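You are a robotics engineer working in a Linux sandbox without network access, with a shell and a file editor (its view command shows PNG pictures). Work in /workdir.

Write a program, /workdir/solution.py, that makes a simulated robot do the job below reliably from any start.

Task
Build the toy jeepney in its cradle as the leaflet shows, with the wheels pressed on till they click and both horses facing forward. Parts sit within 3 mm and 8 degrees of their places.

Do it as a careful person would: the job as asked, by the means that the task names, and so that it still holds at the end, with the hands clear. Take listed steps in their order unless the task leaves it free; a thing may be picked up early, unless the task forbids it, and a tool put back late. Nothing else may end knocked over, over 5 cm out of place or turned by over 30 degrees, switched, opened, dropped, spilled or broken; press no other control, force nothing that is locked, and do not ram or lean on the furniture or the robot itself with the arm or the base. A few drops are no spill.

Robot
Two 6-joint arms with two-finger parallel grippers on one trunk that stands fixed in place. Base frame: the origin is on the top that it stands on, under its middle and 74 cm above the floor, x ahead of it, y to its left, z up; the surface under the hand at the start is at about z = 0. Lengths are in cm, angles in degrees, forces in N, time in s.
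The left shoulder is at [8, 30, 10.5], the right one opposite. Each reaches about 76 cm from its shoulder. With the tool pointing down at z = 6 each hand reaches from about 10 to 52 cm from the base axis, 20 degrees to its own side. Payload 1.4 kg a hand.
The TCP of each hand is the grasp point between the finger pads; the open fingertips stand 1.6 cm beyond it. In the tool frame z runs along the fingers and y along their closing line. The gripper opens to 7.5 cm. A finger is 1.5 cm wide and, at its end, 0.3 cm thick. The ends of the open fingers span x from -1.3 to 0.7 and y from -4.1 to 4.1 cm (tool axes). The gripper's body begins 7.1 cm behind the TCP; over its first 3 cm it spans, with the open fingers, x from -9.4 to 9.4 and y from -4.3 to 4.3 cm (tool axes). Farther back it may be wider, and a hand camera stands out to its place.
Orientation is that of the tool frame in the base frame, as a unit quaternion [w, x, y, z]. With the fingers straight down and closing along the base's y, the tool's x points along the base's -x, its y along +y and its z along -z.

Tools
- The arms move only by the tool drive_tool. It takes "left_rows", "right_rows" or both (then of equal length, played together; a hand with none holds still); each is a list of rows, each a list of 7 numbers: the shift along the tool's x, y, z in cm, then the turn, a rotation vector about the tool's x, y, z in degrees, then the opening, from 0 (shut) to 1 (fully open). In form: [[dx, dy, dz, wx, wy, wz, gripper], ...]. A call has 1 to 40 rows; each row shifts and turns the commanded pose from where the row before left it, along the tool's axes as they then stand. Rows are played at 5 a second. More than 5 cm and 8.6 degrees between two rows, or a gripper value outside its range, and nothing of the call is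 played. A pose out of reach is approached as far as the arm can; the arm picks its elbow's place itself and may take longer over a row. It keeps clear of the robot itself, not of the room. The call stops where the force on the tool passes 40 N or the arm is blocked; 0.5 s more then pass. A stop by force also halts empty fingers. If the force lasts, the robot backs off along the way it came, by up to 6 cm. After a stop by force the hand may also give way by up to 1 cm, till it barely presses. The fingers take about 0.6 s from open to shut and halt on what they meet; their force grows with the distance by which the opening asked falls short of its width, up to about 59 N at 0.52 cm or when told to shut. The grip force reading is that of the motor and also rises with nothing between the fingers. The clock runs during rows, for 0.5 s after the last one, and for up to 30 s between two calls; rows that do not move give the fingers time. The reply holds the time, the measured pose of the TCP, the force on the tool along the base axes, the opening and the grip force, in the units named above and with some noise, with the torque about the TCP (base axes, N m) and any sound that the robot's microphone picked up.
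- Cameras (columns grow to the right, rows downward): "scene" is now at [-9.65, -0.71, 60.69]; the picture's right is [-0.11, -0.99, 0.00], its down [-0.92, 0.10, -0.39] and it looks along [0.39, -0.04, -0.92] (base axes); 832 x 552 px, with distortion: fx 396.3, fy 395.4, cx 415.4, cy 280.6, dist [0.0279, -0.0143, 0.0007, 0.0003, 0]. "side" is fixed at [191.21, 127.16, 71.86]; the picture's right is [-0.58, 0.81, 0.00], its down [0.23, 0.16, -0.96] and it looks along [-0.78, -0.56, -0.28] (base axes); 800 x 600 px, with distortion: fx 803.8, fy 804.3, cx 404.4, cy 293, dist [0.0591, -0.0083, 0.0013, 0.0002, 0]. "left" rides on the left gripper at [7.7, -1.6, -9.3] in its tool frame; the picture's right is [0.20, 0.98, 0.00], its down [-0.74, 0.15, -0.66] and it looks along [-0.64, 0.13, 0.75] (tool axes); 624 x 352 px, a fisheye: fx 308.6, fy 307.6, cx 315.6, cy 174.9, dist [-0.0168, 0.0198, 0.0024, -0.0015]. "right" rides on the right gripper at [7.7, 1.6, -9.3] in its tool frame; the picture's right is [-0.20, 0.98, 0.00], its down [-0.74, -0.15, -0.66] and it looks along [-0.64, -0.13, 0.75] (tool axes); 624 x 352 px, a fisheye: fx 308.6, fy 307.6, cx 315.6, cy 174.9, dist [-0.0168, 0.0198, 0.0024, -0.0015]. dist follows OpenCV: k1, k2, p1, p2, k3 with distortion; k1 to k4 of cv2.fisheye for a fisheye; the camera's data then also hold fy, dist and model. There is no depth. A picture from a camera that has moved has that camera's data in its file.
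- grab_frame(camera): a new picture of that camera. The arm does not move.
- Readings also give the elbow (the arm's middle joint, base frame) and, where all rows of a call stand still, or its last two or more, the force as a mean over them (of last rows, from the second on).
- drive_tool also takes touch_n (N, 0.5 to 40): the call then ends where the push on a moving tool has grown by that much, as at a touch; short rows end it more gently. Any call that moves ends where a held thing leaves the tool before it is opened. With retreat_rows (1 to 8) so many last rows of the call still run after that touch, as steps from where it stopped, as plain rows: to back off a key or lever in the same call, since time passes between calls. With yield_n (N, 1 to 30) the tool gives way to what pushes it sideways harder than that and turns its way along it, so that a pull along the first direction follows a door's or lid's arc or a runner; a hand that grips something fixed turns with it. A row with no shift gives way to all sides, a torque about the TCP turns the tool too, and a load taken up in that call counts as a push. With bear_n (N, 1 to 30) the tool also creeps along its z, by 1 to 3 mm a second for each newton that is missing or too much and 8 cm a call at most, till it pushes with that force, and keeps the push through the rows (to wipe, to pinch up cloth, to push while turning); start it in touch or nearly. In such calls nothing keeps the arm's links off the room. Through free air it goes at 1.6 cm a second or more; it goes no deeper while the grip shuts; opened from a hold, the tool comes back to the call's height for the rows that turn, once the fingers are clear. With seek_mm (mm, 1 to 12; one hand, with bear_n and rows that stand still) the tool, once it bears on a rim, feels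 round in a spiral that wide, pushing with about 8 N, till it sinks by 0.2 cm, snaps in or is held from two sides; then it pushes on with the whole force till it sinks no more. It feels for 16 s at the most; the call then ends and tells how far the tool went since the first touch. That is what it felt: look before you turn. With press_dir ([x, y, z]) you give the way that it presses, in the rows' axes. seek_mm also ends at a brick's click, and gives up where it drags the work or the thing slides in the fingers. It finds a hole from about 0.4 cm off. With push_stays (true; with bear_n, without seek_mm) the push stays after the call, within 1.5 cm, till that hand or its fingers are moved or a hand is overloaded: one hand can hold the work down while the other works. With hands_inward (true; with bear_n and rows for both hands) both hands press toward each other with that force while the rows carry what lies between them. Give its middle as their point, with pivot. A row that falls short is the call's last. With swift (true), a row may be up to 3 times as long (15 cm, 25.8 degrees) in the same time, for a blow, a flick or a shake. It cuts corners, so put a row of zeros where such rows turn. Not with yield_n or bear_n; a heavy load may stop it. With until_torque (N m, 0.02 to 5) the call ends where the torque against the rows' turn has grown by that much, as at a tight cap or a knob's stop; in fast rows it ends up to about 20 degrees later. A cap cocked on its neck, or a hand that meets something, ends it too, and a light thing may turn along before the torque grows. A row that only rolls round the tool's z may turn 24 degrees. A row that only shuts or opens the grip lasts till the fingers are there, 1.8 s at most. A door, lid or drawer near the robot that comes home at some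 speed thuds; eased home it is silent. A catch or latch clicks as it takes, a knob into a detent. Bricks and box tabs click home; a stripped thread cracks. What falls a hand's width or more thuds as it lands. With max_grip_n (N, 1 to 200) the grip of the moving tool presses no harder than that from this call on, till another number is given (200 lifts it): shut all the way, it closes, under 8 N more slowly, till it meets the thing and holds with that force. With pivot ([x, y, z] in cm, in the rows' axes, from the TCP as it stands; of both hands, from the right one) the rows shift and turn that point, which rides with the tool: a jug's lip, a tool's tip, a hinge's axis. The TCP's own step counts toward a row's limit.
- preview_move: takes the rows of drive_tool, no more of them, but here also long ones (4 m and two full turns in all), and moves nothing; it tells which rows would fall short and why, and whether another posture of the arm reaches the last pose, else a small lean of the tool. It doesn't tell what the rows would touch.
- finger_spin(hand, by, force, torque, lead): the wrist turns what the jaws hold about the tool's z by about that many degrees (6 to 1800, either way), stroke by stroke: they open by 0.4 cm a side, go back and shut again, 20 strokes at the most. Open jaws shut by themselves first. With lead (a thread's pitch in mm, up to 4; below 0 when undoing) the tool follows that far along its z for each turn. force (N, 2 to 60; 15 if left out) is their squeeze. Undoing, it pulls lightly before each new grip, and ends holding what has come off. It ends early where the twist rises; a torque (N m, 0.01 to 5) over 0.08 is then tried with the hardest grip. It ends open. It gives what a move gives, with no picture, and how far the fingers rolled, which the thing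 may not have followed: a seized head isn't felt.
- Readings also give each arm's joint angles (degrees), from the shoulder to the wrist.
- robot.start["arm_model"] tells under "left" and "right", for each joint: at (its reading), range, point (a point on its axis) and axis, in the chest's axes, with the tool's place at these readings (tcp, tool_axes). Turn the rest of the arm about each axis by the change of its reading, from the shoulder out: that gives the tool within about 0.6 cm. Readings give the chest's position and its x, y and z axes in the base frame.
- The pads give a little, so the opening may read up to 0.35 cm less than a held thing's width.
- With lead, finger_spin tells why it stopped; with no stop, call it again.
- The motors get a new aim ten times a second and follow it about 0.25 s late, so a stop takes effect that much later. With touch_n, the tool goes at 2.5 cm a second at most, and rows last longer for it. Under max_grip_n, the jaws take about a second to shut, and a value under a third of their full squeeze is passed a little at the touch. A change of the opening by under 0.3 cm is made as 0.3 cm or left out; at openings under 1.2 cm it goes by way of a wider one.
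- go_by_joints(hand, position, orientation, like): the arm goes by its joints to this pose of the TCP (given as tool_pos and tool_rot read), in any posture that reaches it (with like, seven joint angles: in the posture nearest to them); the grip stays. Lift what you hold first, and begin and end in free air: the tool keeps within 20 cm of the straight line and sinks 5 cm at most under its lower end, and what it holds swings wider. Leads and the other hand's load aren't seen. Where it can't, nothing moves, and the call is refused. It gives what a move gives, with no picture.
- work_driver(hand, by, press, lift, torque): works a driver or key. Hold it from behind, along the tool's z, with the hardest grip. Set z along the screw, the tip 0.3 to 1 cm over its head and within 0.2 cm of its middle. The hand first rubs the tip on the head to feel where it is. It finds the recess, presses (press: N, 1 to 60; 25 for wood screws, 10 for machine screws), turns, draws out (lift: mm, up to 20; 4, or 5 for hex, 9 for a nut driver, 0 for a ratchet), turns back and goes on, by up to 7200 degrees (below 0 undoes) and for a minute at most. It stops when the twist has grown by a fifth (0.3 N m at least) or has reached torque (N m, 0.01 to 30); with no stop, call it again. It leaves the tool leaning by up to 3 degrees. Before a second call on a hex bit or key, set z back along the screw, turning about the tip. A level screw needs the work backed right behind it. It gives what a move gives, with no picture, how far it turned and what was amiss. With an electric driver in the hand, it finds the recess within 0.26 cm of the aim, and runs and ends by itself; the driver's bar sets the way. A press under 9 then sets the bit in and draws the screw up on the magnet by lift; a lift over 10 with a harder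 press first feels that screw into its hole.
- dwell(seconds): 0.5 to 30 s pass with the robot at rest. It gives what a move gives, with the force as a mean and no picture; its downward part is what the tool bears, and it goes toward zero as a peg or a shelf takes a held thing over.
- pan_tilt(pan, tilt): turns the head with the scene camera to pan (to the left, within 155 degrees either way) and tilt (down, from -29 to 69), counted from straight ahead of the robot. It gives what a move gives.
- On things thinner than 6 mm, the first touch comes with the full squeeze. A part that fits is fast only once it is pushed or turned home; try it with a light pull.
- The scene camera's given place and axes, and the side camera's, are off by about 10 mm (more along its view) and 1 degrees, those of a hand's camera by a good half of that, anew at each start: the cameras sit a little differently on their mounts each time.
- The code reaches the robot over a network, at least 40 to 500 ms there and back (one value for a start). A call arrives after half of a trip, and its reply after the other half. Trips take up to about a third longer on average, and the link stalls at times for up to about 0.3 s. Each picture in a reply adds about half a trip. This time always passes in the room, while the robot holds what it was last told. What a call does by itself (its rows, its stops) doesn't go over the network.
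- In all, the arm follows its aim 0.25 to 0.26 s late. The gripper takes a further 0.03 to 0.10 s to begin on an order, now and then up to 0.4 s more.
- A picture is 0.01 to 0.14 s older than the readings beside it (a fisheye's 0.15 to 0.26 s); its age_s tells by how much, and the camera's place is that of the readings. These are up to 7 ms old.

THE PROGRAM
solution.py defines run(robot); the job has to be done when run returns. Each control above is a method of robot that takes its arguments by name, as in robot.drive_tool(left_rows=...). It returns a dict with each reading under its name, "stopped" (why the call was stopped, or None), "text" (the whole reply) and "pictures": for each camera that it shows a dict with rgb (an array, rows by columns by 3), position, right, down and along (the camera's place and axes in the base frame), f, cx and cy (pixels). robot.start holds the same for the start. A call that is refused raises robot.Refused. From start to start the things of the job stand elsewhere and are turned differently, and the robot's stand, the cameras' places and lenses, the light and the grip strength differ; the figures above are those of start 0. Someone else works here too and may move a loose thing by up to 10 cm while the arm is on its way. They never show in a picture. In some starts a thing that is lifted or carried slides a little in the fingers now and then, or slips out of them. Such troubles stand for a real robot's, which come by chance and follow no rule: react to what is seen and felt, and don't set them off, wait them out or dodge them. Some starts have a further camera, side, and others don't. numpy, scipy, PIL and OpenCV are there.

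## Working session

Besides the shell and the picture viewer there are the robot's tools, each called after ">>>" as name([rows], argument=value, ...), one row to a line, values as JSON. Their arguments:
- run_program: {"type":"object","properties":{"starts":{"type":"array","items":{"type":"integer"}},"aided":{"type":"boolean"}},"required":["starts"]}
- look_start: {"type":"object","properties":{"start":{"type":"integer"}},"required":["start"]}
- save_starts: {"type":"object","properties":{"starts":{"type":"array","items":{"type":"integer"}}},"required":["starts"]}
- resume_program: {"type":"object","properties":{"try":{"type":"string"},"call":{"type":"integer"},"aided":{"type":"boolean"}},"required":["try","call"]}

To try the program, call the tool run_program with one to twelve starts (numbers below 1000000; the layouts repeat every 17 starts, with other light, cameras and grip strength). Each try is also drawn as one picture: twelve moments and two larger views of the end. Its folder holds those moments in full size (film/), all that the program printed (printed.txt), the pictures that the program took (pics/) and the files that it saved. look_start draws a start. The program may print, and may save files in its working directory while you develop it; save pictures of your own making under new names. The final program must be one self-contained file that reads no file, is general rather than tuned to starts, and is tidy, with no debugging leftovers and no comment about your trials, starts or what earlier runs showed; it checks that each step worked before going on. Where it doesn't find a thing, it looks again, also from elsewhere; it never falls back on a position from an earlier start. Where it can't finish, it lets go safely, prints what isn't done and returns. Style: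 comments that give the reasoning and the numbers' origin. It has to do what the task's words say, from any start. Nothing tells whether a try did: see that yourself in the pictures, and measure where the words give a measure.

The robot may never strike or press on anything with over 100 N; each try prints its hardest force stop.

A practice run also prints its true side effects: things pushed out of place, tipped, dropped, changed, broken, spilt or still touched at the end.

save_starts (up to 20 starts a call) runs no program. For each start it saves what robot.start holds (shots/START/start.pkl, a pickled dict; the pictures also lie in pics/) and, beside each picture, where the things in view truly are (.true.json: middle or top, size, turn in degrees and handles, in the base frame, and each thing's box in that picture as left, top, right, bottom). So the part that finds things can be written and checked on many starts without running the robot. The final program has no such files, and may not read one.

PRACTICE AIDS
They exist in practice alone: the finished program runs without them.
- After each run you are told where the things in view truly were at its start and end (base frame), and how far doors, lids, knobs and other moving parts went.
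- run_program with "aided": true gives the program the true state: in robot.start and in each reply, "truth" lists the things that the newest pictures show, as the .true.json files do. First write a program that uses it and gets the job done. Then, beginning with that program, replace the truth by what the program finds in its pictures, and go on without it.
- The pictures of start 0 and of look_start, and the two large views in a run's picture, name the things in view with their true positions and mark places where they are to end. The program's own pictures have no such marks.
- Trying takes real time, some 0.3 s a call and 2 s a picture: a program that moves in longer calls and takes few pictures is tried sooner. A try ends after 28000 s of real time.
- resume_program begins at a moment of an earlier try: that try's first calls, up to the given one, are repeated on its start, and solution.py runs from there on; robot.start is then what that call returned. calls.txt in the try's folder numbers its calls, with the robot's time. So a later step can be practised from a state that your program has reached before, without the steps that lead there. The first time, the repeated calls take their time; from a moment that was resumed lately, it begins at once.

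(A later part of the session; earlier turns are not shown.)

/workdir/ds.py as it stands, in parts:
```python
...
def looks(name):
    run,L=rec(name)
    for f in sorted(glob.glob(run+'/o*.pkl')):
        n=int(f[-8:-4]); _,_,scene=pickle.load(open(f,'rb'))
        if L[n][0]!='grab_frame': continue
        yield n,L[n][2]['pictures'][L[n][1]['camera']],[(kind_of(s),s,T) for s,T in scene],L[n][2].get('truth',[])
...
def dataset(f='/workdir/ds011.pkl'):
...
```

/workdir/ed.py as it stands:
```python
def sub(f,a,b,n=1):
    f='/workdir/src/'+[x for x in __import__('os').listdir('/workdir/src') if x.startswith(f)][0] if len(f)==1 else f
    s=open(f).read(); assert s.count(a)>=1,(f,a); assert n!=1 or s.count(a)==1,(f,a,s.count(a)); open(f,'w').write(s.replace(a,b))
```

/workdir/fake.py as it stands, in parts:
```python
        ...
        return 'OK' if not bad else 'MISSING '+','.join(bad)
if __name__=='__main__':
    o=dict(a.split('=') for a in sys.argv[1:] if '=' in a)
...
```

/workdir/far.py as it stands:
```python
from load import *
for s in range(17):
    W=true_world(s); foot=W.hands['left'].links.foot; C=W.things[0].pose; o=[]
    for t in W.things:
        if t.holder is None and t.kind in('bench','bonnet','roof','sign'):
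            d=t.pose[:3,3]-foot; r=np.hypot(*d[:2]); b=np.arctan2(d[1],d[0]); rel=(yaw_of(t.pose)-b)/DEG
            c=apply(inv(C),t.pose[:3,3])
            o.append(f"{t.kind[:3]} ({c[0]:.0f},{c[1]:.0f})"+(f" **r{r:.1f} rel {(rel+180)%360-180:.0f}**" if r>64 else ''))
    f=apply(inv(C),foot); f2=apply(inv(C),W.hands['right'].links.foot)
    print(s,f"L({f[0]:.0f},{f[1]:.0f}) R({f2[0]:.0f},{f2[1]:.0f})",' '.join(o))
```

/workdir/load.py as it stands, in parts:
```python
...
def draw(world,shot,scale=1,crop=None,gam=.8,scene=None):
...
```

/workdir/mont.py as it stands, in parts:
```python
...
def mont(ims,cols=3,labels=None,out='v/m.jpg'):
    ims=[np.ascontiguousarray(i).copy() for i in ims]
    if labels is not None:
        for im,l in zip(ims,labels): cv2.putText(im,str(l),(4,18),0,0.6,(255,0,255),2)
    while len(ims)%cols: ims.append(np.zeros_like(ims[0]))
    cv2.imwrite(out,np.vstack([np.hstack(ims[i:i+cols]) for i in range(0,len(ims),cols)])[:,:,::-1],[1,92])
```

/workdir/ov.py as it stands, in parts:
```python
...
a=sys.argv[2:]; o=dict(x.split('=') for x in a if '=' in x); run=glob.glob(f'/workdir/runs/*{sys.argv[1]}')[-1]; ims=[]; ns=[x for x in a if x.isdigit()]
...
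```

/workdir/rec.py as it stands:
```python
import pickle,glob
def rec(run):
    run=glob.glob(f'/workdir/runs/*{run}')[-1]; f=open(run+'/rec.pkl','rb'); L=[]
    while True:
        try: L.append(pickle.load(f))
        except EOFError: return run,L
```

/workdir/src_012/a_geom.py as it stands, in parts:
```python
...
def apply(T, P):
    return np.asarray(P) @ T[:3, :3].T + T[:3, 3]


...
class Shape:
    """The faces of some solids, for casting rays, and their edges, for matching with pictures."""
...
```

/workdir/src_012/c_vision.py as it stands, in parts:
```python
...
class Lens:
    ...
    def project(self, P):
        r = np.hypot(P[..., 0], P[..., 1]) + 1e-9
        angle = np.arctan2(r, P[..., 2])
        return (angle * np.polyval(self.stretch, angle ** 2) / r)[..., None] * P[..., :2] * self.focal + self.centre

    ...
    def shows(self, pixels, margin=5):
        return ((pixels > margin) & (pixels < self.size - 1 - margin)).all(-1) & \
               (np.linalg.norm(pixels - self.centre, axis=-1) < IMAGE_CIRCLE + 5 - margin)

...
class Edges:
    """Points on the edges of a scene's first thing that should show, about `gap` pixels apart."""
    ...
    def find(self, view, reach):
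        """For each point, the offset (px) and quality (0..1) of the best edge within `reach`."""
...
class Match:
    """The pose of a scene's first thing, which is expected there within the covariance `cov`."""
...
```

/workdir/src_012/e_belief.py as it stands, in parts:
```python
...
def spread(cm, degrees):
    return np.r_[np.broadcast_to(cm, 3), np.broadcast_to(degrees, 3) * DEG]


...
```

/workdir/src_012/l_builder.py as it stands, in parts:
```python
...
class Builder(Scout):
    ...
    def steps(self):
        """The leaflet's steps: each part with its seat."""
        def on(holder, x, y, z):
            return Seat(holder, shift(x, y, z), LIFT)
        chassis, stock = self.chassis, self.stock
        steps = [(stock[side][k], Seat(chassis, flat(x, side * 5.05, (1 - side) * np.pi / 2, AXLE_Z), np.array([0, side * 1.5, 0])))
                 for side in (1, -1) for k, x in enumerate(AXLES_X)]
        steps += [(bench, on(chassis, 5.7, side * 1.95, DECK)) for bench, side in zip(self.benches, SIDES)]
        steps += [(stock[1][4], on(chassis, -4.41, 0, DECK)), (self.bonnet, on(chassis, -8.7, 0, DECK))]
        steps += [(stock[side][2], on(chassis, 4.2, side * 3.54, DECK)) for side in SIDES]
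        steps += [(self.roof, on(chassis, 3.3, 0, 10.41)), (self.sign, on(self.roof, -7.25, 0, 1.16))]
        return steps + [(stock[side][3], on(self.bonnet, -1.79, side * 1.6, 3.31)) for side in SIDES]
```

```bash
cd /workdir; cat ov.py; cat ins.py; cat ds.py | head -40; cat t22.py
```

```text
# overlays of looks: ov.py run n1 n2 ... [x=scale] [c=x,y,w,h] [raw] [cols=3]
from load import *
a=sys.argv[2:]; o=dict(x.split('=') for x in a if '=' in x); run=glob.glob(f'/workdir/runs/*{sys.argv[1]}')[-1]; ims=[]; ns=[x for x in a if x.isdigit()]
sc=float(o.get('x',1)); crop=eval(o['c']) if 'c' in o else None
for n in ns:
    im,lens,scene=pickle.load(open(f'{run}/o{int(n):04d}.pkl','rb')); lens.image=im
    ims.append(draw(None,Shot(None,None,None,lens),sc,crop,float(o.get('g',.75)),[] if 'raw' in a else [(Shape(s),T) for s,T in scene]))
mont(ims,int(o.get('cols',3)),ns)
# summary of insertion attempts: ins.py RUNPREFIX [kinds]
import sys,glob,re
for d in sorted(glob.glob(f'/workdir/runs/{sys.argv[1]}*')):
    kind=None; last=''; out=[]
    for l in open(d+'/log.txt'):
        w=l.split()
        if 'MOVE' in w: kind=w[4]; show=len(sys.argv)<3 or kind in sys.argv[2:]; cnt=0; show and out.append(f"\n {w[0]} {kind} {w[5][0]} c{w[7]} skew {' '.join(w[-5:-2])} to {w[-1]}:")
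        elif kind and show:
            if 'look' in w and 'err' in w: last=' '.join(w[w.index('err')+1:][:3]); tr=' '.join(w[w.index('true')+1:][:3])
            if 'hover' in w:
                cnt+=1
                if cnt<=5: out.append(f"\n     {w[0]} hover[{' '.join(w[4:7])}] err[{last}]")
            elif 'seated' in w and cnt<=5: out.append(f" ->[{' '.join(w[4:7])}]")
            elif 'press' in w and cnt<=5: out.append(f" p{w[4]}:{w[5]}")
            elif 'LEFT' in w: out.append(f"\n     LEFT after {cnt} true {tr} err {last}")
            elif 'SETBACK' in w: out.append('\n     SETBACK '+' '.join(w[4:]))
    if out: print(d[-11:],''.join(out))
# dataset of looks of a run: yields (run,n,view,scene[(kind,shape,T)])
from load import *
from rec import rec
def kind_of(solids):
    n=len(solids); a=solids[0][0]; ext=tuple(np.round(np.ptp(np.vstack([solids[0][0],solids[0][1]]),axis=0)))
    return {(25,8,1):'chassis',(25,13,1):'board',(7,5,3):'bonnet',(7,6,3):'bonnet',(18,9,1):'roof',(15,1,1):'panel',(1,6,4):'windscreen',(2,1,1):'horse',(4,1,4):'wheel',(10,2,1):'bench',(1,5,3):'sign'}.get(ext,'other')
def looks(name):
    run,L=rec(name)
    for f in sorted(glob.glob(run+'/o*.pkl')):
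        n=int(f[-8:-4]); _,_,scene=pickle.load(open(f,'rb'))
        if L[n][0]!='grab_frame': continue
        yield n,L[n][2]['pictures'][L[n][1]['camera']],[(kind_of(s),s,T) for s,T in scene],L[n][2].get('truth',[])
_C={}
def cached(so):
    key=(len(so),so[0][0].round(2).tobytes())
    if key not in _C: _C[key]=Shape(so)
    return _C[key]
def dataset(f='/workdir/ds011.pkl'):
    for s,n,pic,scene,tr in pickle.load(open(f,'rb')):
        nb=iter(('left board','right board') if sum(k=='board' for k,_,_ in scene)==2 else ('right board',)*2)
        sc=[]
        for k,so,T in scene:
            if k=='board': k=next(nb)
            sc.append((k,cached(so) if k=='other' else SHAPES[k],T))
        yield s,n,(lambda pic=pic: View(dict(pic,rgb=cv2.imdecode(pic['rgb'],1)))),Lens(dict(pic,rgb=np.zeros((352,624,3)))),sc,tr
# scores/presence for positives and displaced negatives
from ds import *
rng=np.random.default_rng(0); out=[]
cov=np.diag(spread(.06,.5)**2)
for s,n,gv,lens,sc,tr in dataset():
    if n%2 and len(sys.argv)<3: continue
    v=None; C=sc[2][2]
    for j,(k,sh,T) in enumerate(sc):
        if k=='other': continue
        c=apply(T,sh.centre); d=np.linalg.norm(c)
        if d>30 or not lens.shows(lens.project(c),-60): continue
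        v=v or gv(); rest=[x[1:] for i,x in enumerate(sc) if i!=j]; Wp=inv(C)@T
        m=Match(v,[(sh,T)]+rest,cov)
        if not m.length: continue
        pr=presence(v,[(sh,m.pose)]+rest) if 'presence' in globals() else 0
        out.append((k,s,n,d,0,m.score,m.length,pr))
        if Wp[2,3]<.3 and k!='chassis':
            a=rng.uniform(0,7); r=rng.uniform(3,10); T2=C@shift(r*np.cos(a),r*np.sin(a),0)@Wp@flat(0,0,rng.normal()*.3)
            m=Match(v,[(sh,T2)]+rest,cov*9)
            if m.length: out.append((k,s,n,np.linalg.norm(apply(T2,sh.centre)),r,m.score,m.length,presence(v,[(sh,T2)]+rest) if 'presence' in globals() else 0))
pickle.dump(out,open(sys.argv[1],'wb'))
for k in sorted({o[0].split()[-1] for o in out}):
    for nm,sel in(('near',lambda o:o[4]==0 and o[3]<14),('far ',lambda o:o[4]==0 and o[3]>=14),('neg ',lambda o:o[4]>0)):
        a=np.array([o[5:] for o in out if o[0].endswith(k) and sel(o)],float)
        if len(a): q=[3,10,50] if nm!='neg ' else [50,90,97]; print(f'{k:10s}',nm,f'{len(a):4d} score',np.percentile(a[:,0],q),'pres',np.nanpercentile(a[:,2],q),int(np.isnan(a[:,2]).sum()))
```

```bash
cd /workdir; export OMP_NUM_THREADS=1; python ov.py 012_start18 214 216 x=2.5 c=180,60,300,230 cols=2 raw && cp v/m.jpg v/a.jpg; python ov.py 012_start18 214 216 x=2.5 c=180,60,300,230 cols=2; python - <<'E'
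import cv2,numpy as np
cv2.imwrite('/workdir/v/m.jpg',np.vstack([cv2.imread('/workdir/v/a.jpg'),cv2.imread('/workdir/v/m.jpg')]))
E
```

```text
(no output)
```

View /workdir/v/m.jpg

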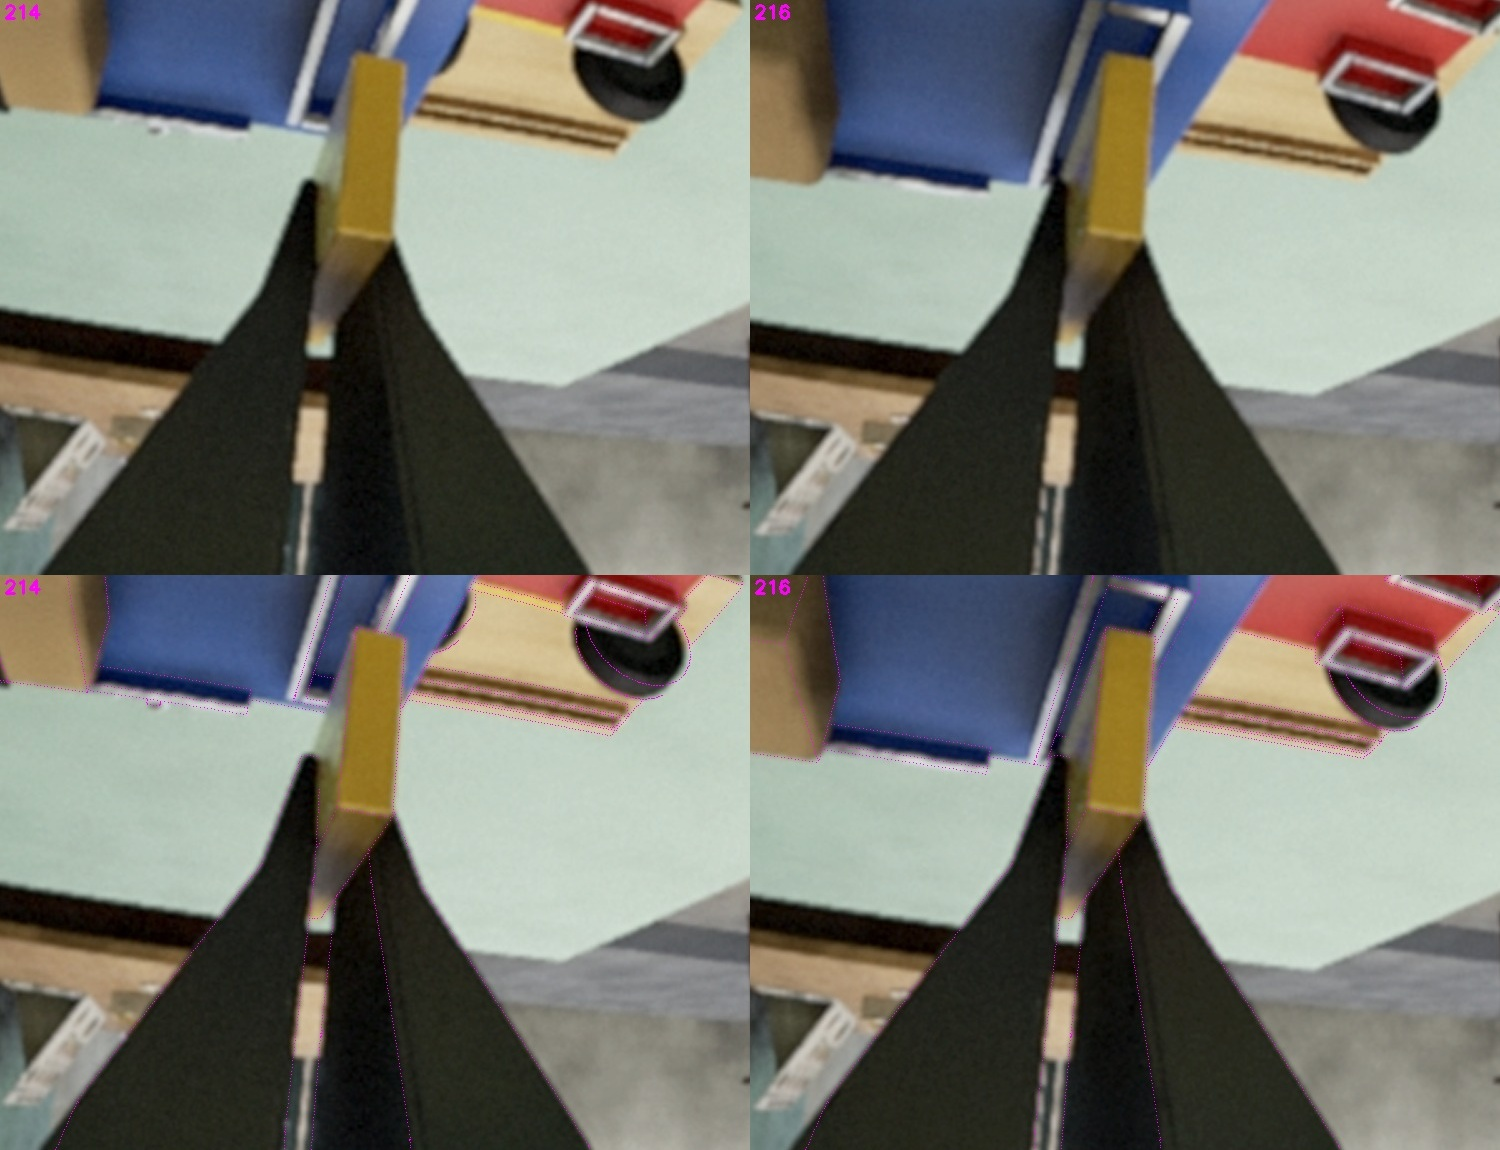

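```bash
cd /workdir; export OMP_NUM_THREADS=1 OPENBLAS_NUM_THREADS=1; ls -la ds011.pkl; df -h . | tail -1; cat > mkds.py <<'E'
from ds import *
out=[]
for d in sorted(glob.glob(f'runs/{sys.argv[1]}_start*')):
    s=int(d.split('start')[1])
    for n,pic,scene,tr in looks(d[5:]):
        out.append((s,n,dict(pic,rgb=cv2.imencode('.jpg',pic['rgb'],[cv2.IMWRITE_JPEG_QUALITY,96])[1]),scene,tr))
pickle.dump(out,open(f'ds{sys.argv[1]}.pkl','wb')); print(len(out))
E
time python mkds.py 012; python - <<'E'
from ed import sub
sub('a','''def socket(x, y, half_x, half_y, wall, z0, z1, colour):
    """Four walls round an opening of the given half sizes."""
    X, Y = half_x + wall, half_y + wall
    return [box(x - X, x + X, y + s * half_y, y + s * Y, z0, z1, colour) for s in (-1, 1)] + \\
           [box(x + s * half_x, x + s * X, y - half_y, y + half_y, z0, z1, colour) for s in (-1, 1)]
''','''def mirroring(floor, outside=None, top=CHROME):
    """The colours of a chrome box's faces: upright ones show the floor that lies before them."""
    return [floor, floor, floor if outside is None else outside, floor, top, top]


def socket(x, y, half_x, half_y, wall, z0, z1, floor, top=CHROME, flush=0):
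    """Four walls round an opening. The one towards y = `flush` stands at the floor's very edge."""
    X, Y = half_x + wall, half_y + wall
    return [box(x - X, x + X, y + s * half_y, y + s * Y, z0, z1, mirroring(floor, top if s == flush else floor, top))
            for s in (-1, 1)] + \\
           [box(x + s * half_x, x + s * X, y - half_y, y + half_y, z0, z1, mirroring(floor, floor, top)) for s in (-1, 1)]
''')
sub('a','colours += [colour] * (n + 2)','colours += list(np.broadcast_to(colour, n + 2))')
sub('a','''def mirroring(floor, outside=None, top=CHROME):''','''def mirroring(floor, outside, top=CHROME):''')
sub('a','floor if outside is None else outside, floor','outside, floor')
sub('b','3.18, WALL, DECK, RAIL_TOP, CHROME)','3.18, WALL, DECK, RAIL_TOP, BLACK)')
sub('b','0.47, WALL, DECK, RAIL_TOP, CHROME)','0.47, WALL, DECK, RAIL_TOP, BLACK, flush=s)')
sub('b','BOARD_TOP, 1.52, WOOD)','BOARD_TOP, 1.52, WOOD, WOOD)')
sub('b','0.2, 3.31, 4.02, CHROME)','0.2, 3.31, 4.02, RED)')
sub('b','socket(-7.25, 0, 0.48, 2.8, WALL, 1.16, 1.76, CHROME)','socket(-7.0, 0, 0.48, 2.8, WALL, 1.16, 1.76, BLUE)')
sub('b','s * 4.15, 1.16, 1.63, CHROME)','s * 4.15, 1.16, 1.63, mirroring(BLUE, CHROME))')
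E
cat > t31.py <<'E'
# montage of close views of a kind: t31.py DS kind step offset [raw]
from ds import *
kind=sys.argv[2]; ims=[]; names=[]; c=0
for s,n,gv,lens,sc,tr in dataset(sys.argv[1]):
    for j,(k,sh,T) in enumerate(sc):
        if k!=kind: continue
        p=apply(T,sh.centre)
        if np.linalg.norm(p)>float(sys.argv[5]) or not lens.shows(lens.project(p),30): continue
        c+=1
        if c%int(sys.argv[3])!=int(sys.argv[4]) or len(ims)>=6: continue
        v=gv(); rest=[x[1:] for i,x in enumerate(sc) if i!=j]; m=Match(v,[(sh,T)]+rest,np.diag(spread(.1,.7)**2))
        im=draw(None,Shot(None,None,None,v),1.5,None,.7,[]) 
        e=Edges(v,[(sh,m.pose)]+rest,2,3000); q=np.rint((e.pixels+.5)*1.5-.5).astype(int)[e.plain]
        if 'raw' not in sys.argv: im[q[:,1],q[:,0]]=(255,0,255)
        ims.append(im); names.append(f'{s} {n} {m.score:.2f}')
mont(ims,2,names)
E
python t31.py ds012.pkl chassis 23 5 22
```

```text
-rw-r--r-- 1 agent agent 222168767 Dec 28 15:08 ds011.pkl
/dev/vda        252G  6.9G   75G   9% /
840
real	0m22.078s
user	0m8.665s
sys	0m2.476s
```

View /workdir/v/m.jpg

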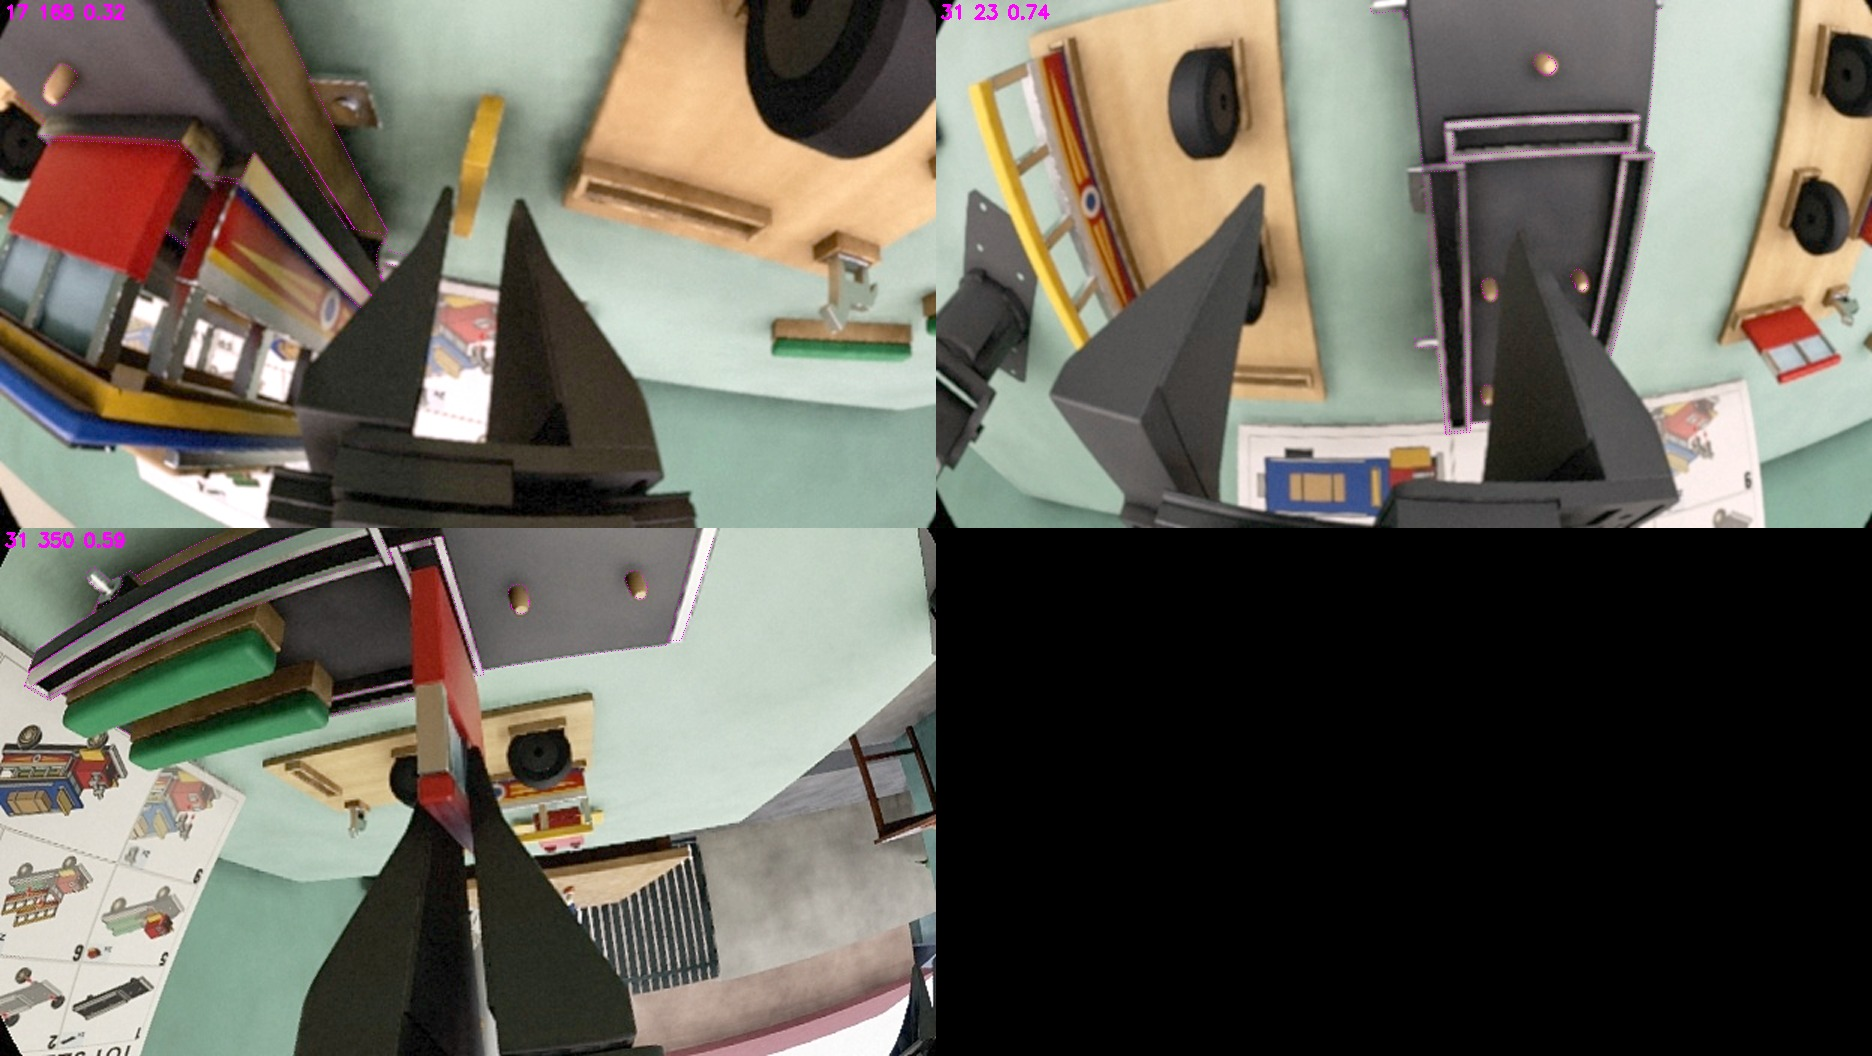

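```bash
cd /workdir; export OMP_NUM_THREADS=1 OPENBLAS_NUM_THREADS=1; cat > cal3.py <<'E'
# bundle adjust of one kind's shape over recorded looks
from ds import *
from types import SimpleNamespace as NS
def chassis(p):
    s_=[box(p.x0,p.x1,-p.w,p.w,p.zb,DECK,BLACK),box(p.b0,p.b1,-p.bw,p.bw,p.bz0,p.bz1,CHROME),box(p.x1,p.s1,-p.sw,p.sw,p.sz0,p.sz1,CHROME),
        box(p.c0,p.c1,-p.cw,p.cw,0,p.cz,WOOD),box(p.c0,p.c1,-p.cw,p.cw,p.cz,p.zb,ANY)]
    s_+=socket(p.wx,0,p.whx,p.why,p.wall,DECK,p.top,BLACK)
    for s in SIDES:
        s_+=socket(p.px,s*p.py,p.phx,p.phy,p.wall,DECK,p.top,BLACK,flush=s)
        for x in (p.a0,p.a1):
            s_+=[box(x-p.hx,x+p.hx,s*2.6,s*p.hy,p.hz,p.zb,BLACK),rod((x,p.az),p.cr,1,s*p.hy,s*p.col,CHROME),rod((x,p.az),p.ar,1,s*p.col,s*p.tip,CHROME,p.ar-.04,8)]
    for peg in [(p.g0,p.gy),(p.g0,-p.gy),(p.g1,p.gy),(p.g1,-p.gy),(p.g2,0),(p.g3,0)]:
        s_+=[rod(peg,p.gr,2,DECK,p.gz,WOOD,sides=10),rod(peg,p.gr,2,p.gz,p.gt,WOOD,p.gr2,10)]
    return s_
def roof(p):
    s_=[box(-p.l,p.l,-p.w,p.w,.54,p.t,BLUE),box(p.c0,p.c1,-p.cw,p.cw,p.t,p.cz,WOOD)]
    s_+=[box(x-p.sw,x+p.sw,-p.cw-.02,p.cw+.02,p.t,p.cz+.02,BLACK) for x in(p.s0,p.s1)]
    s_+=socket(p.x,0,p.hx,p.hy,p.wall,p.t,p.top,BLUE)
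    for s in SIDES: s_+=[box(p.l0,p.l1,s*p.li,s*p.lo,p.lz,.54,YELLOW),box(p.r0,p.r1,s*p.ri,s*p.ro,p.t,p.rz,mirroring(BLUE,CHROME))]
    return s_
def bonnet(p):
    s_=[box(p.x0,p.x1,-p.w,p.w,0,p.t,RED),box(p.g0,p.x0,-p.gw,p.gw,p.gz0,p.gz1,ANY)]
    for s in SIDES:
        s_+=[box(p.f0,p.f1,s*p.w,s*p.fw,p.fz0,p.fz1,YELLOW),rod((s*p.ly,p.lz),p.lr,0,p.lx,p.x0,CHROME)]
        s_+=socket(p.x,s*p.y,p.hx,p.hy,p.wall,p.t,p.top,RED)
    return s_
PAR=dict(chassis=dict(x0=-12.5,x1=12.33,w=4.21,zb=3.7,b0=-13.31,b1=-12.76,bw=4.4,bz0=3.41,bz1=4.46,s1=13.41,sw=1.7,sz0=3.75,sz1=3.95,c0=-11.55,c1=11.37,cw=2.6,cz=1.94,wx=-4.41,whx=.48,why=3.18,wall=.22,top=5.52,px=4.2,py=3.54,phx=7.63,phy=.47,a0=-8.9,a1=7.1,hx=.75,hy=4.2,hz=2.25,az=3.,cr=.59,col=4.33,ar=.28,tip=5.4,g0=2.2,g1=9.2,gy=1.95,g2=-10.6,g3=-6.8,gr=.29,gz=5.39,gt=5.62,gr2=.18),
 roof=dict(l=8.94,w=4.28,t=1.16,c0=-2.61,c1=5.26,cw=1.93,cz=2.9,sw=.13,s0=-.9,s1=3.53,x=-7.,hx=.48,hy=2.8,wall=.22,top=1.76,l0=-8.59,l1=9.,li=4.04,lo=4.29,lz=0.,r0=-5.65,r1=8.29,ri=3.84,ro=4.15,rz=1.63),
 bonnet=dict(x0=-3.47,x1=3.57,w=2.73,t=3.31,g0=-3.63,gw=1.49,gz0=.53,gz1=2.9,f0=-2.86,f1=2.71,fw=5.59,fz0=.78,fz1=1.02,ly=2.16,lz=2.2,lr=.47,lx=-3.75,x=-1.79,y=1.6,hx=1.02,hy=.51,wall=.2,top=4.02))
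FIX=dict(chassis=dict(g0=.01,g1=.02,a0=.03,a1=.03),roof=dict(l=.01),bonnet=dict(x0=.02,x1=.02))
if __name__=='__main__':
    kind=sys.argv[1]; fn=globals()[kind]; par=dict(PAR[kind]); keys=list(par); p0=np.array(list(par.values())); p=p0.copy()
    data=[]; prev=None
    for f in sys.argv[3:]:
      for s,n,gv,lens,sc,tr in dataset(f):
        for j,(k,sh,T) in enumerate(sc):
            if k!=kind: continue
            near=np.linalg.norm(apply(T,sh.skin),axis=1); vis=lens.shows(lens.project(apply(T,sh.skin)),5)&(near<22)
            if vis.mean()<.3 or (prev is not None and np.abs(prev-T).max()<.7): continue
            prev=T; data.append([gv,T,[x[1:] for i,x in enumerate(sc) if i!=j]])
    rng=np.random.default_rng(0); data=[data[i] for i in rng.permutation(len(data))[:int(sys.argv[2])]]; print(len(data))
    sig=np.array([FIX[kind].get(k,.15) for k in keys]); cov=np.diag(spread(.15,1)**2)
    for it in range(4):
        mk=lambda v:Shape(fn(NS(**dict(zip(keys,v))))); sh=mk(p); D=[mk(p+1e-3*e) for e in np.eye(len(p))]
        dA=np.stack([(d.a-sh.a)*1e3 for d in D],-1); dB=np.stack([(d.b-sh.b)*1e3 for d in D],-1)
        H=np.diag(1/sig**2)*20; g=H@(p0-p); sc=[]
        for d in data:
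            v=d[0](); m=Match(v,[(sh,d[1])]+d[2],cov); d[1]=m.pose
            if not m.length: continue
            sc.append(m.score)
            if m.score<.4: continue
            e=Edges(v,[(sh,m.pose)]+d[2],2,800); off,q=e.find(v,4); ab=sh.b-sh.a
            t=np.clip(np.einsum('pek,ek->pe',e.points[:,None]-sh.a,ab)/((ab**2).sum(1)+1e-9),0,1); k=np.linalg.norm(sh.a+t[...,None]*ab-e.points[:,None],axis=2).argmin(1); t=t[np.arange(len(k)),k][:,None,None]
            J=np.einsum('pk,pkn->pn',e.across[:,:3],dA[k]*(1-t)+dB[k]*t); w=q*np.sqrt(e.trust)/(1+(off/2)**2)**2; w*=min(1,60/w.sum())
            A=(e.across.T*w)@e.across+np.linalg.inv(cov)*.2; B=(e.across.T*w)@J; X=np.linalg.solve(A,B)
            H+=(J.T*w)@J-B.T@X; g+=J.T@(w*off)-X.T@(e.across.T@(w*off))
        p=p+1.3*np.linalg.solve(H,g); print(it,len(sc),np.percentile(sc,[10,50,90]),flush=True)
    sd=np.sqrt(np.diag(np.linalg.inv(H))*20)
    print(', '.join(f'{k} {a:.2f}>{b:.2f}'+('?' if s>.1 else '') for k,a,b,s in zip(keys,p0,p,sd)))
E
(python cal3.py chassis 200 ds012.pkl ds011.pkl > /tmp/c1.txt 2>&1 &) ; time python cal3.py roof 150 ds012.pkl ds011.pkl; python cal3.py bonnet 150 ds012.pkl ds011.pkl; cat /tmp/c1.txt
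```

```text
132
0 131 [0.33 0.57 0.74]
1 131 [0.35 0.6  0.8 ]
2 131 [0.36 0.59 0.8 ]
3 131 [0.37 0.59 0.8 ]
l 8.94>8.94, w 4.28>4.29, t 1.16>1.15, c0 -2.61>-2.54, c1 5.26>5.30, cw 1.93>1.96, cz 2.90>2.86, sw 0.13>0.14, s0 -0.90>-0.81, s1 3.53>3.64, x -7.00>-7.08, hx 0.48>0.46, hy 2.80>2.73, wall 0.22>0.24, top 1.76>1.73, l0 -8.59>-8.57?, l1 9.00>9.01?, li 4.04>4.04?, lo 4.29>4.31, lz 0.00>-0.03, r0 -5.65>-5.66, r1 8.29>8.30?, ri 3.84>3.83, ro 4.15>4.17, rz 1.63>1.61
150
0 150 [0.36 0.59 0.73]
1 150 [0.37 0.59 0.74]
2 150 [0.37 0.58 0.74]
3 150 [0.37 0.58 0.74]
x0 -3.47>-3.47, x1 3.57>3.57, w 2.73>2.74, t 3.31>3.31, g0 -3.63>-3.62, gw 1.49>1.49, gz0 0.53>0.54, gz1 2.90>2.90, f0 -2.86>-2.86, f1 2.71>2.69, fw 5.59>5.58, fz0 0.78>0.76, fz1 1.02>1.02, ly 2.16>2.16, lz 2.20>2.19, lr 0.47>0.47, lx -3.75>-3.75, x -1.79>-1.79, y 1.60>1.60, hx 1.02>1.01, hy 0.51>0.52, wall 0.20>0.19, top 4.02>3.99
200
0 197 [0.42 0.6  0.71]
1 196 [0.41 0.62 0.73]
2 197 [0.41 0.62 0.72]
3 195 [0.44 0.63 0.73]
x0 -12.50>-12.57, x1 12.33>12.30, w 4.21>4.17, zb 3.70>3.64, b0 -13.31>-13.36, b1 -12.76>-12.76, bw 4.40>4.46, bz0 3.41>3.49, bz1 4.46>4.39, s1 13.41>13.38, sw 1.70>1.72, sz0 3.75>3.75?, sz1 3.95>3.93?, c0 -11.55>-11.56, c1 11.37>11.37?, cw 2.60>2.59, cz 1.94>1.96, wx -4.41>-4.39, whx 0.48>0.47, why 3.18>3.17, wall 0.22>0.23, top 5.52>5.49, px 4.20>4.18, py 3.54>3.55, phx 7.63>7.60, phy 0.47>0.47, a0 -8.90>-8.90, a1 7.10>7.10, hx 0.75>0.69, hy 4.20>4.22, hz 2.25>2.28?, az 3.00>3.00, cr 0.59>0.56, col 4.33>4.33, ar 0.28>0.24, tip 5.40>5.33, g0 2.20>2.20, g1 9.20>9.20, gy 1.95>1.96, g2 -10.60>-10.59, g3 -6.80>-6.80, gr 0.29>0.29, gz 5.39>5.39, gt 5.62>5.60, gr2 0.18>0.19
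real	3m7.934s
user	2m47.003s
sys	0m1.056s
```

```bash
cd /workdir; export OMP_NUM_THREADS=1 OPENBLAS_NUM_THREADS=1; python - <<'E'
from ed import sub
sub('b','DECK, RAIL_TOP, WALL = 4.78, 5.52, 0.22','DECK, RAIL_TOP, WALL = 4.78, 5.49, 0.23')
sub('b','box(-12.5, 12.33, -4.21, 4.21, 3.7, DECK, BLACK)','box(-12.57, 12.3, -4.17, 4.17, 3.65, DECK, BLACK)')
sub('b','box(-13.31, -12.76, -4.4, 4.4, 3.41, 4.46, CHROME), ','box(-13.36, -12.76, -4.46, 4.46, 3.5, 4.4, CHROME), ')
sub('b','box(12.33, 13.41, -1.7, 1.7, 3.75, 3.95, CHROME),','box(12.3, 13.38, -1.72, 1.72, 3.75, 3.95, CHROME),')
sub('b','1.94, 3.7, ANY','1.94, 3.65, ANY')
sub('b','socket(-4.41, 0, 0.48, 3.18,','socket(-4.39, 0, 0.47, 3.17,')
sub('b','socket(4.2, s * 3.54, 7.63, 0.47','socket(4.19, s * 3.55, 7.61, 0.47')
sub('b','box(x - 0.75, x + 0.75, s * 2.6, s * 4.2, 2.25, 3.7, BLACK)','box(x - 0.7, x + 0.7, s * 2.6, s * 4.2, 2.28, 3.65, BLACK)')
sub('b','rod((x, AXLE_Z), 0.59, 1','rod((x, AXLE_Z), 0.57, 1')
sub('b','rod((x, AXLE_Z), 0.28, 1, s * COLLAR, s * AXLE_TIP, CHROME, 0.24, 8)','rod((x, AXLE_Z), 0.26, 1, s * COLLAR, s * AXLE_TIP, CHROME, 0.22, 8)')
sub('b','box(-8.94, 8.94, -4.28, 4.28, 0.54, 1.16, BLUE), box(-2.61, 5.26, -1.93, 1.93, 1.16, 2.9, WOOD)','box(-8.94, 8.94, -4.29, 4.29, 0.54, 1.16, BLUE), box(-2.54, 5.3, -1.96, 1.96, 1.16, 2.87, WOOD)')
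sub('b','box(x - 0.13, x + 0.13, -1.95, 1.95, 1.16, 2.92, BLACK) for x in (-0.9, 3.53)','box(x - 0.14, x + 0.14, -1.98, 1.98, 1.16, 2.89, BLACK) for x in (-0.81, 3.64)')
sub('b','socket(-7.0, 0, 0.48, 2.8, WALL, 1.16, 1.76, BLUE)','socket(-7.08, 0, 0.47, 2.73, WALL, 1.16, 1.74, BLUE)')
sub('b','s * 4.04, s * 4.29, 0, 0.54','s * 4.04, s * 4.3, 0, 0.54')
sub('b','s * 3.84, s * 4.15, 1.16, 1.63','s * 3.83, s * 4.17, 1.16, 1.62')
sub('b','0.2, 3.31, 4.02, RED','0.2, 3.31, 4.0, RED')
sub('l','on(chassis, -4.41, 0, DECK)','on(chassis, -4.39, 0, DECK)')
sub('l','on(chassis, 4.2, side * 3.54, DECK)','on(chassis, 4.19, side * 3.55, DECK)')
sub('l','on(self.roof, -7.25, 0, 1.16)','on(self.roof, -7.08, 0, 1.16)')
E
cat > hops.py <<'E'
import sys,glob,collections
out=collections.defaultdict(list)
for d in sorted(sum((glob.glob(f'/workdir/runs/{a}*') for a in sys.argv[1:]),[])):
    kind=None; s=d.split('start')[1]
    for l in open(d+'/log.txt'):
        w=l.split()
        if 'MOVE' in w: kind=w[4]+('' if w[-1]!='table' else '>table'); cnt=0; done=False
        elif kind:
            if 'hover' in w: cnt+=1
            elif 'CHECKPOINT' in w or 'END' in w: out[kind].append(f'{s}:{cnt}') if cnt else 0; kind=None
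            elif 'SETBACK' in w: out[kind].append(f'{s}:{cnt}F'); kind=None
for k,v in out.items(): print(k,' '.join(v))
E
python hops.py 011; python hops.py 012; python ins.py 012 bonnet horse windscreen | grep -v LEFT | cut -c1-150 | head -70
```

```text
panel 0:2 0:1 1:2 1:3 10:1 10:1 4:1 4:2 7:1 7:8F 7:8F 7:6
roof>table 0:0F 0:0F
roof 0:1 1:8F 10:1 4:8F 4:2F 4:7F 4:7F 4:8F 4:1
sign 0:1 10:5
wheel 1:0F 1:3 1:3 1:1 1:1 7:1 7:1 7:1 7:1
bench 1:1 1:2 16:0F 16:1 16:0F 16:0F 16:0F 16:0F 16:0F 16:0F 16:0F 16:0F 16:0F 2:1 3:0F 3:8F 3:8F 3:8F 3:8F 3:8F 3:8F 3:8 5:1 6:1 6:2 7:1 7:1 8:1 8:1
windscreen 1:1 6:1 7:1 8:1
bonnet 1:3 10:2 16:0F 16:0F 16:0F 16:0F 16:0F 16:0F 16:0F 16:0F 16:0F 16:0F 2:3 6:1 7:2 8:0F 8:1
horse 10:8F 10:1 10:2 6:1 6:1 8:1 8:1
bonnet>table 16:0F 16:0F 16:0F 16:0F 16:0F 16:0F 16:0F 16:0F 2:0F
windscreen 17:1 18:1 21:1 22:1 25:1 31:1
panel 17:1 17:1 18:1 18:1 21:1 21:1 22:1 22:1 25:1 25:0F 25:1 30:1 30:1
roof 17:1 18:1 21:1 22:1 30:1
sign 17:5 18:6 21:6 22:6
bench 18:0F 18:1 18:1 19:1 20:1 20:3 26:2 26:1 30:0F 30:0F 30:1 30:0F 30:1 31:8F 31:1 31:8F 31:8F 31:8F 31:1 33:1 33:8F 33:8F 33:1
bonnet 18:1 19:1 20:2 22:0F 22:0F 22:1 25:1 26:3 33:3 37:1
horse 18:2 18:1 19:1 19:0F 19:1 20:3 20:2 25:1 25:1 26:1 26:3 33:0F 33:0F 33:7
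bonnet>table 19:0F 19:0F 19:0F
horse>table 37:0F
012_start17 
 43 windscreen l c0.6 skew 0 0 0 to chassis:
     57 hover[-0.04 -0.05 1.17] err[0.03 -0.05 -0.07] ->[-0.00 0.04 0.36] ->[0.00 0.01 0.06]
012_start18 
 77 windscreen l c0.2 skew 0 0 0 to chassis:
     92 hover[0.19 0.08 1.09] err[-0.04 0.01 -0.09] ->[-0.04 0.08 0.47] ->[0.02 -0.01 0.21] ->[-0.01 0.07 0.05]
 97 bonnet l c7.7 skew 0 0 0 to table:
 114 bonnet l c0.8 skew 0 0 0 to chassis:
     130 hover[0.01 -0.02 1.11] err[-0.11 -0.03 -0.02] ->[0.05 -0.01 0.44] ->[-0.00 0.02 -0.02]
 257 horse l c0.3 skew 0 0 0 to bonnet:
     273 hover[0.06 0.06 1.19] err[-0.02 -0.02 -0.02] ->[-0.18 -0.01 0.65]
     277 hover[-0.02 0.00 1.17] err[0.01 0.06 -0.07] ->[-0.01 -0.05 0.44] ->[-0.00 0.02 0.13] ->[-0.00 0.00 0.10]
 282 horse l c0.3 skew 0 0 0 to bonnet:
     295 hover[-0.06 -0.05 1.08] err[0.05 -0.06 0.03] ->[-0.07 -0.02 0.25] ->[-0.06 0.02 0.13] ->[-0.07 -0.01 0.09]
012_start19 
 163 bonnet l c17.8 skew -16 0 10 to table:
     SETBACK something is in the way of the bonnet
 172 bonnet l c22.0 skew -16 0 10 to table:
     SETBACK something is in the way of the bonnet
 182 bonnet l c21.1 skew -16 0 10 to table:
     SETBACK something is in the way of the bonnet
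 197 bonnet l c19.3 skew -8 0 0 to table:
 216 bonnet l c0.1 skew 0 0 0 to chassis:
     233 hover[0.04 -0.03 1.11] err[-0.22 0.02 -0.04] ->[-0.09 0.06 0.55] ->[-0.03 -0.03 0.17] ->[-0.03 0.02 0.01]
 238 horse l c0.5 skew 0 0 0 to bonnet:
     253 hover[-0.04 0.00 1.16] err[-0.07 0.03 -0.01] ->[0.07 0.05 0.46] ->[0.01 0.00 0.14] ->[0.02 -0.06 0.10]
 258 horse l c3.1 skew 0 0 0 to bonnet:
     SETBACK the left board is not where it was
 265 horse l c6.8 skew 0 0 0 to bonnet:
     278 hover[0.01 -0.03 1.02] err[-0.20 0.00 0.02] ->[-0.08 -0.09 0.46] ->[-0.07 -0.05 0.15] ->[-0.06 -0.08 0.10]
012_start20 
 112 bonnet l c0.1 skew 0 0 0 to chassis:
     129 hover[0.02 -0.00 1.07] err[-0.19 0.03 -0.00] ->[0.06 0.01 0.70] ->[0.02 -0.00 0.62]
     136 hover[0.00 0.00 1.15] err[-0.26 0.07 0.07] ->[-0.06 -0.11 0.47] ->[-0.14 0.01 0.24] ->[-0.08 0.00 0.01]
 141 horse l c7.2 skew 16 0 0 to bonnet:
     156 hover[0.04 -0.13 1.12] err[0.02 0.04 0.02] ->[0.10 -0.03 0.59] ->[0.13 -0.03 0.53]
     164 hover[-0.01 0.04 1.12] err[-0.08 -0.02 0.07] ->[-0.04 -0.03 0.56] ->[0.04 -0.08 0.48]
     172 hover[-0.29 -0.02 1.02] err[-0.06 -0.04 0.04] ->[-0.09 -0.03 0.49] ->[-0.19 -0.02 0.23] ->[-0.08 -0.15 0.15]
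 177 horse l c1.0 skew 0 0 0 to bonnet:
     193 hover[0.06 -0.01 1.08] err[-0.07 0.05 -0.09] ->[-0.17 -0.05 0.61] ->[-0.16 -0.06 0.57]
     200 hover[-0.02 -0.01 1.15] err[-0.08 0.01 -0.02] ->[0.02 -0.05 0.38] ->[-0.02 -0.04 0.12] ->[-0.02 -0.04 0.08]
012_start21 
 57 windscreen l c1.2 skew 0 0 0 to chassis:
     70 hover[0.05 0.08 1.13] err[-0.09 -0.03 0.03] ->[-0.00 0.06 0.34] ->[0.01 0.10 0.12] ->[0.01 0.09 0.08]
012_start22 
 83 bonnet l c5.0 skew 16 0 0 to chassis:
     SETBACK the fingers did not close on the bonnet
 93 bonnet l c7.6 skew 8 0 0 to chassis:
     SETBACK the bonnet sits in the fingers otherwise than planned
 102 bonnet l c5.1 skew 0 0 0 to table:
 109 bonnet l c1.7 skew 0 0 0 to chassis:
     126 hover[0.15 0.07 1.27] err[-0.27 -0.01 -0.06] ->[-0.16 -0.04 0.27] ->[-0.04 -0.07 0.00]
 130 windscreen l c0.7 skew 0 0 0 to chassis:
     144 hover[-0.03 0.06 1.14] err[-0.09 -0.05 -0.05] ->[-0.02 0.02 0.47] ->[0.01 -0.02 0.19] ->[-0.01 0.02 0.00]
012_start25 
 18 windscreen l c2.8 skew 0 0 0 to chassis:
     36 hover[-0.03 -0.05 1.09] err[-0.15 0.03 -0.01] ->[-0.05 0.08 0.30] ->[0.07 0.03 0.01]
 40 bonnet l c3.0 skew -8 0 0 to chassis:
     52 hover[-0.02 0.04 1.13] err[-0.15 -0.04 0.12] ->[0.00 0.06 0.40] ->[-0.10 0.02 0.10] ->[-0.03 -0.05 0.08]
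 57 horse l c8.4 skew 16 0 0 to bonnet:
     75 hover[0.12 0.11 1.15] err[0.07 -0.00 0.08] ->[-0.05 -0.04 0.42] ->[0.06 -0.10 0.19] ->[0.09 -0.06 0.14]
 92 horse l c1.6 skew 0 0 0 to bonnet:
     106 hover[0.03 0.05 1.10] err[0.07 0.04 -0.04] ->[0.06 -0.00 0.55] ->[0.01 0.05 0.19] ->[-0.01 0.07 0.04]
012_start26 
 52 bonnet l c3.4 skew 0 0 0 to chassis:
     69 hover[0.03 0.05 1.17] err[-0.34 -0.02 0.02] ->[0.13 -0.06 0.77]
     74 hover[-0.06 0.02 1.05] err[-0.27 -0.06 0.05] ->[-0.07 -0.05 0.66] ->[-0.03 -0.03 0.57]
     79 hover[-0.14 -0.00 1.03] err[-0.27 -0.07 0.02] ->[-0.26 0.03 0.47] ->[-0.11 -0.13 0.06]
 131 horse l c0.2 skew 0 0 0 to bonnet:
     145 hover[-0.04 -0.04 1.07] err[-0.13 0.04 -0.07] ->[-0.01 0.02 0.38] ->[0.09 -0.02 0.12] ->[0.09 -0.03 0.09]
```

```bash
cd /workdir; export OMP_NUM_THREADS=1 OPENBLAS_NUM_THREADS=1; sed -i 's/on(chassis, -8.7, 0, DECK)/on(chassis, -8.76, 0, DECK)/' src/l_builder.py; python far.py; cat t24.py; cat tr.py
```

```text
0 L(-38,5) R(4,-37) ben (12,31) ben (5,37) bon (-23,38) roo (-10,-45) sig (2,8)
1 L(-25,-5) R(-25,-65) ben (-18,33) ben (-8,39) bon (7,45) roo (13,-40) sig (6,-9)
2 L(-38,-15) R(4,-57) ben (11,9) ben (20,26) **r71.1 rel -117** bon (5,39) **r69.2 rel 130** roo (4,-39) sig (-7,10)
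3 L(-38,-20) R(4,-62) ben (15,32) **r73.4 rel -63** ben (1,45) **r75.3 rel 151** bon (-30,25) roo (10,-39) sig (-18,-1)
4 L(-33,-20) R(9,-62) ben (6,11) ben (-2,35) bon (-20,38) roo (1,-39) sig (7,-8)
5 L(-33,-20) R(9,-62) ben (-33,24) ben (2,34) bon (-2,49) **r75.6 rel 123** roo (0,-45) sig (-8,-23)
6 L(-33,-10) R(9,-52) ben (15,34) **r64.8 rel 11** ben (-12,39) bon (-28,25) roo (-5,-41) sig (17,12)
7 L(-30,5) R(-30,-55) ben (6,13) ben (16,34) bon (-27,34) roo (7,-46) sig (2,-9)
8 L(-38,-15) R(4,-57) ben (4,32) ben (-6,43) **r66.4 rel -14** bon (-22,35) roo (11,-42) sig (-4,-37)
9 L(-33,-20) R(9,-62) ben (-8,33) ben (7,9) bon (9,38) **r71.0 rel 20** roo (9,-42) sig (-6,-33)
10 L(-25,-5) R(-25,-65) ben (7,32) ben (9,41) bon (-10,38) roo (-10,-40) sig (6,-8)
11 L(-33,-15) R(9,-57) ben (-2,34) ben (-8,48) **r67.3 rel 44** bon (-22,45) roo (10,-40) sig (13,-17)
12 L(-20,-5) R(-20,-65) ben (-16,34) ben (-5,41) bon (2,29) roo (-11,-38) sig (4,-30)
13 L(-33,-20) R(9,-62) ben (10,22) ben (-0,44) **r71.3 rel -66** bon (-9,35) roo (9,-40) sig (-15,-10)
14 L(-38,5) R(4,-37) ben (-16,34) ben (19,46) **r69.8 rel 56** bon (-9,46) roo (-12,-42) sig (-23,-11)
15 L(-28,-14) R(14,-57) ben (8,38) ben (-26,16) bon (-14,43) roo (9,-39) sig (-19,-1)
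16 L(-38,-15) R(4,-57) ben (-8,33) ben (14,39) **r74.7 rel 2** bon (-9,45) **r66.3 rel 18** roo (12,-39) sig (16,9)
from load import *
for s in map(int,sys.argv[1:]):
    W=true_world(s)
    for H in W.hands.values(): H.parking=np.r_[(-1 if H.name=='right' else 1)*1.8,FOLDED,0]
    H=W.hands['left']
    for t in W.things:
        r=np.linalg.norm(t.pose[:2,3]-H.links.foot[:2])
        if t.holder is None and t.kind in('bench','bonnet','sign') and r>66:
            take=Planner(W,t).take.min()
            t0=time.time(); p=plan_drag(W,H,t)
            if p is None: print(s,t.kind,f'{r:.1f} take {take:.1f} NONE'); continue
            X=t.pose@p[0]; q,room=H.posture(X); tip=apply(p[0],(0,0,1.6))
            print(s,t.kind,f'{r:.1f} take {take:.1f} tilt {np.degrees(np.arccos(-X[2,2])):.0f} roll {q[5]/DEG:.0f} room {room/DEG:.1f} tip in part',tip,'pull in part',p[1]@t.pose[:3,:3],f'{time.time()-t0:.1f}s')
# truth changes over a run: tr.py RUN [min move]
import sys,numpy as np
from rec import rec
run,L=rec(sys.argv[1]); th=float(sys.argv[2]) if len(sys.argv)>2 else .5; flt=sys.argv[3:]
last={}
for n,(k,a,r) in enumerate(L):
    for t in r.get('truth',[]):
        if flt and not any(x in t['name'] for x in flt): continue
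        c=np.array(t['centre']); key=t['name']; P=last.setdefault(key,[])
        d=[np.linalg.norm(c-p[0])+abs((t['yaw']-p[1]+180)%360-180)/15 for p in P]
        if not d or min(d)>th: P.append((c,t['yaw'])); print(n,key,c,t['yaw'],t['size'],t['foot_top_z'])
```

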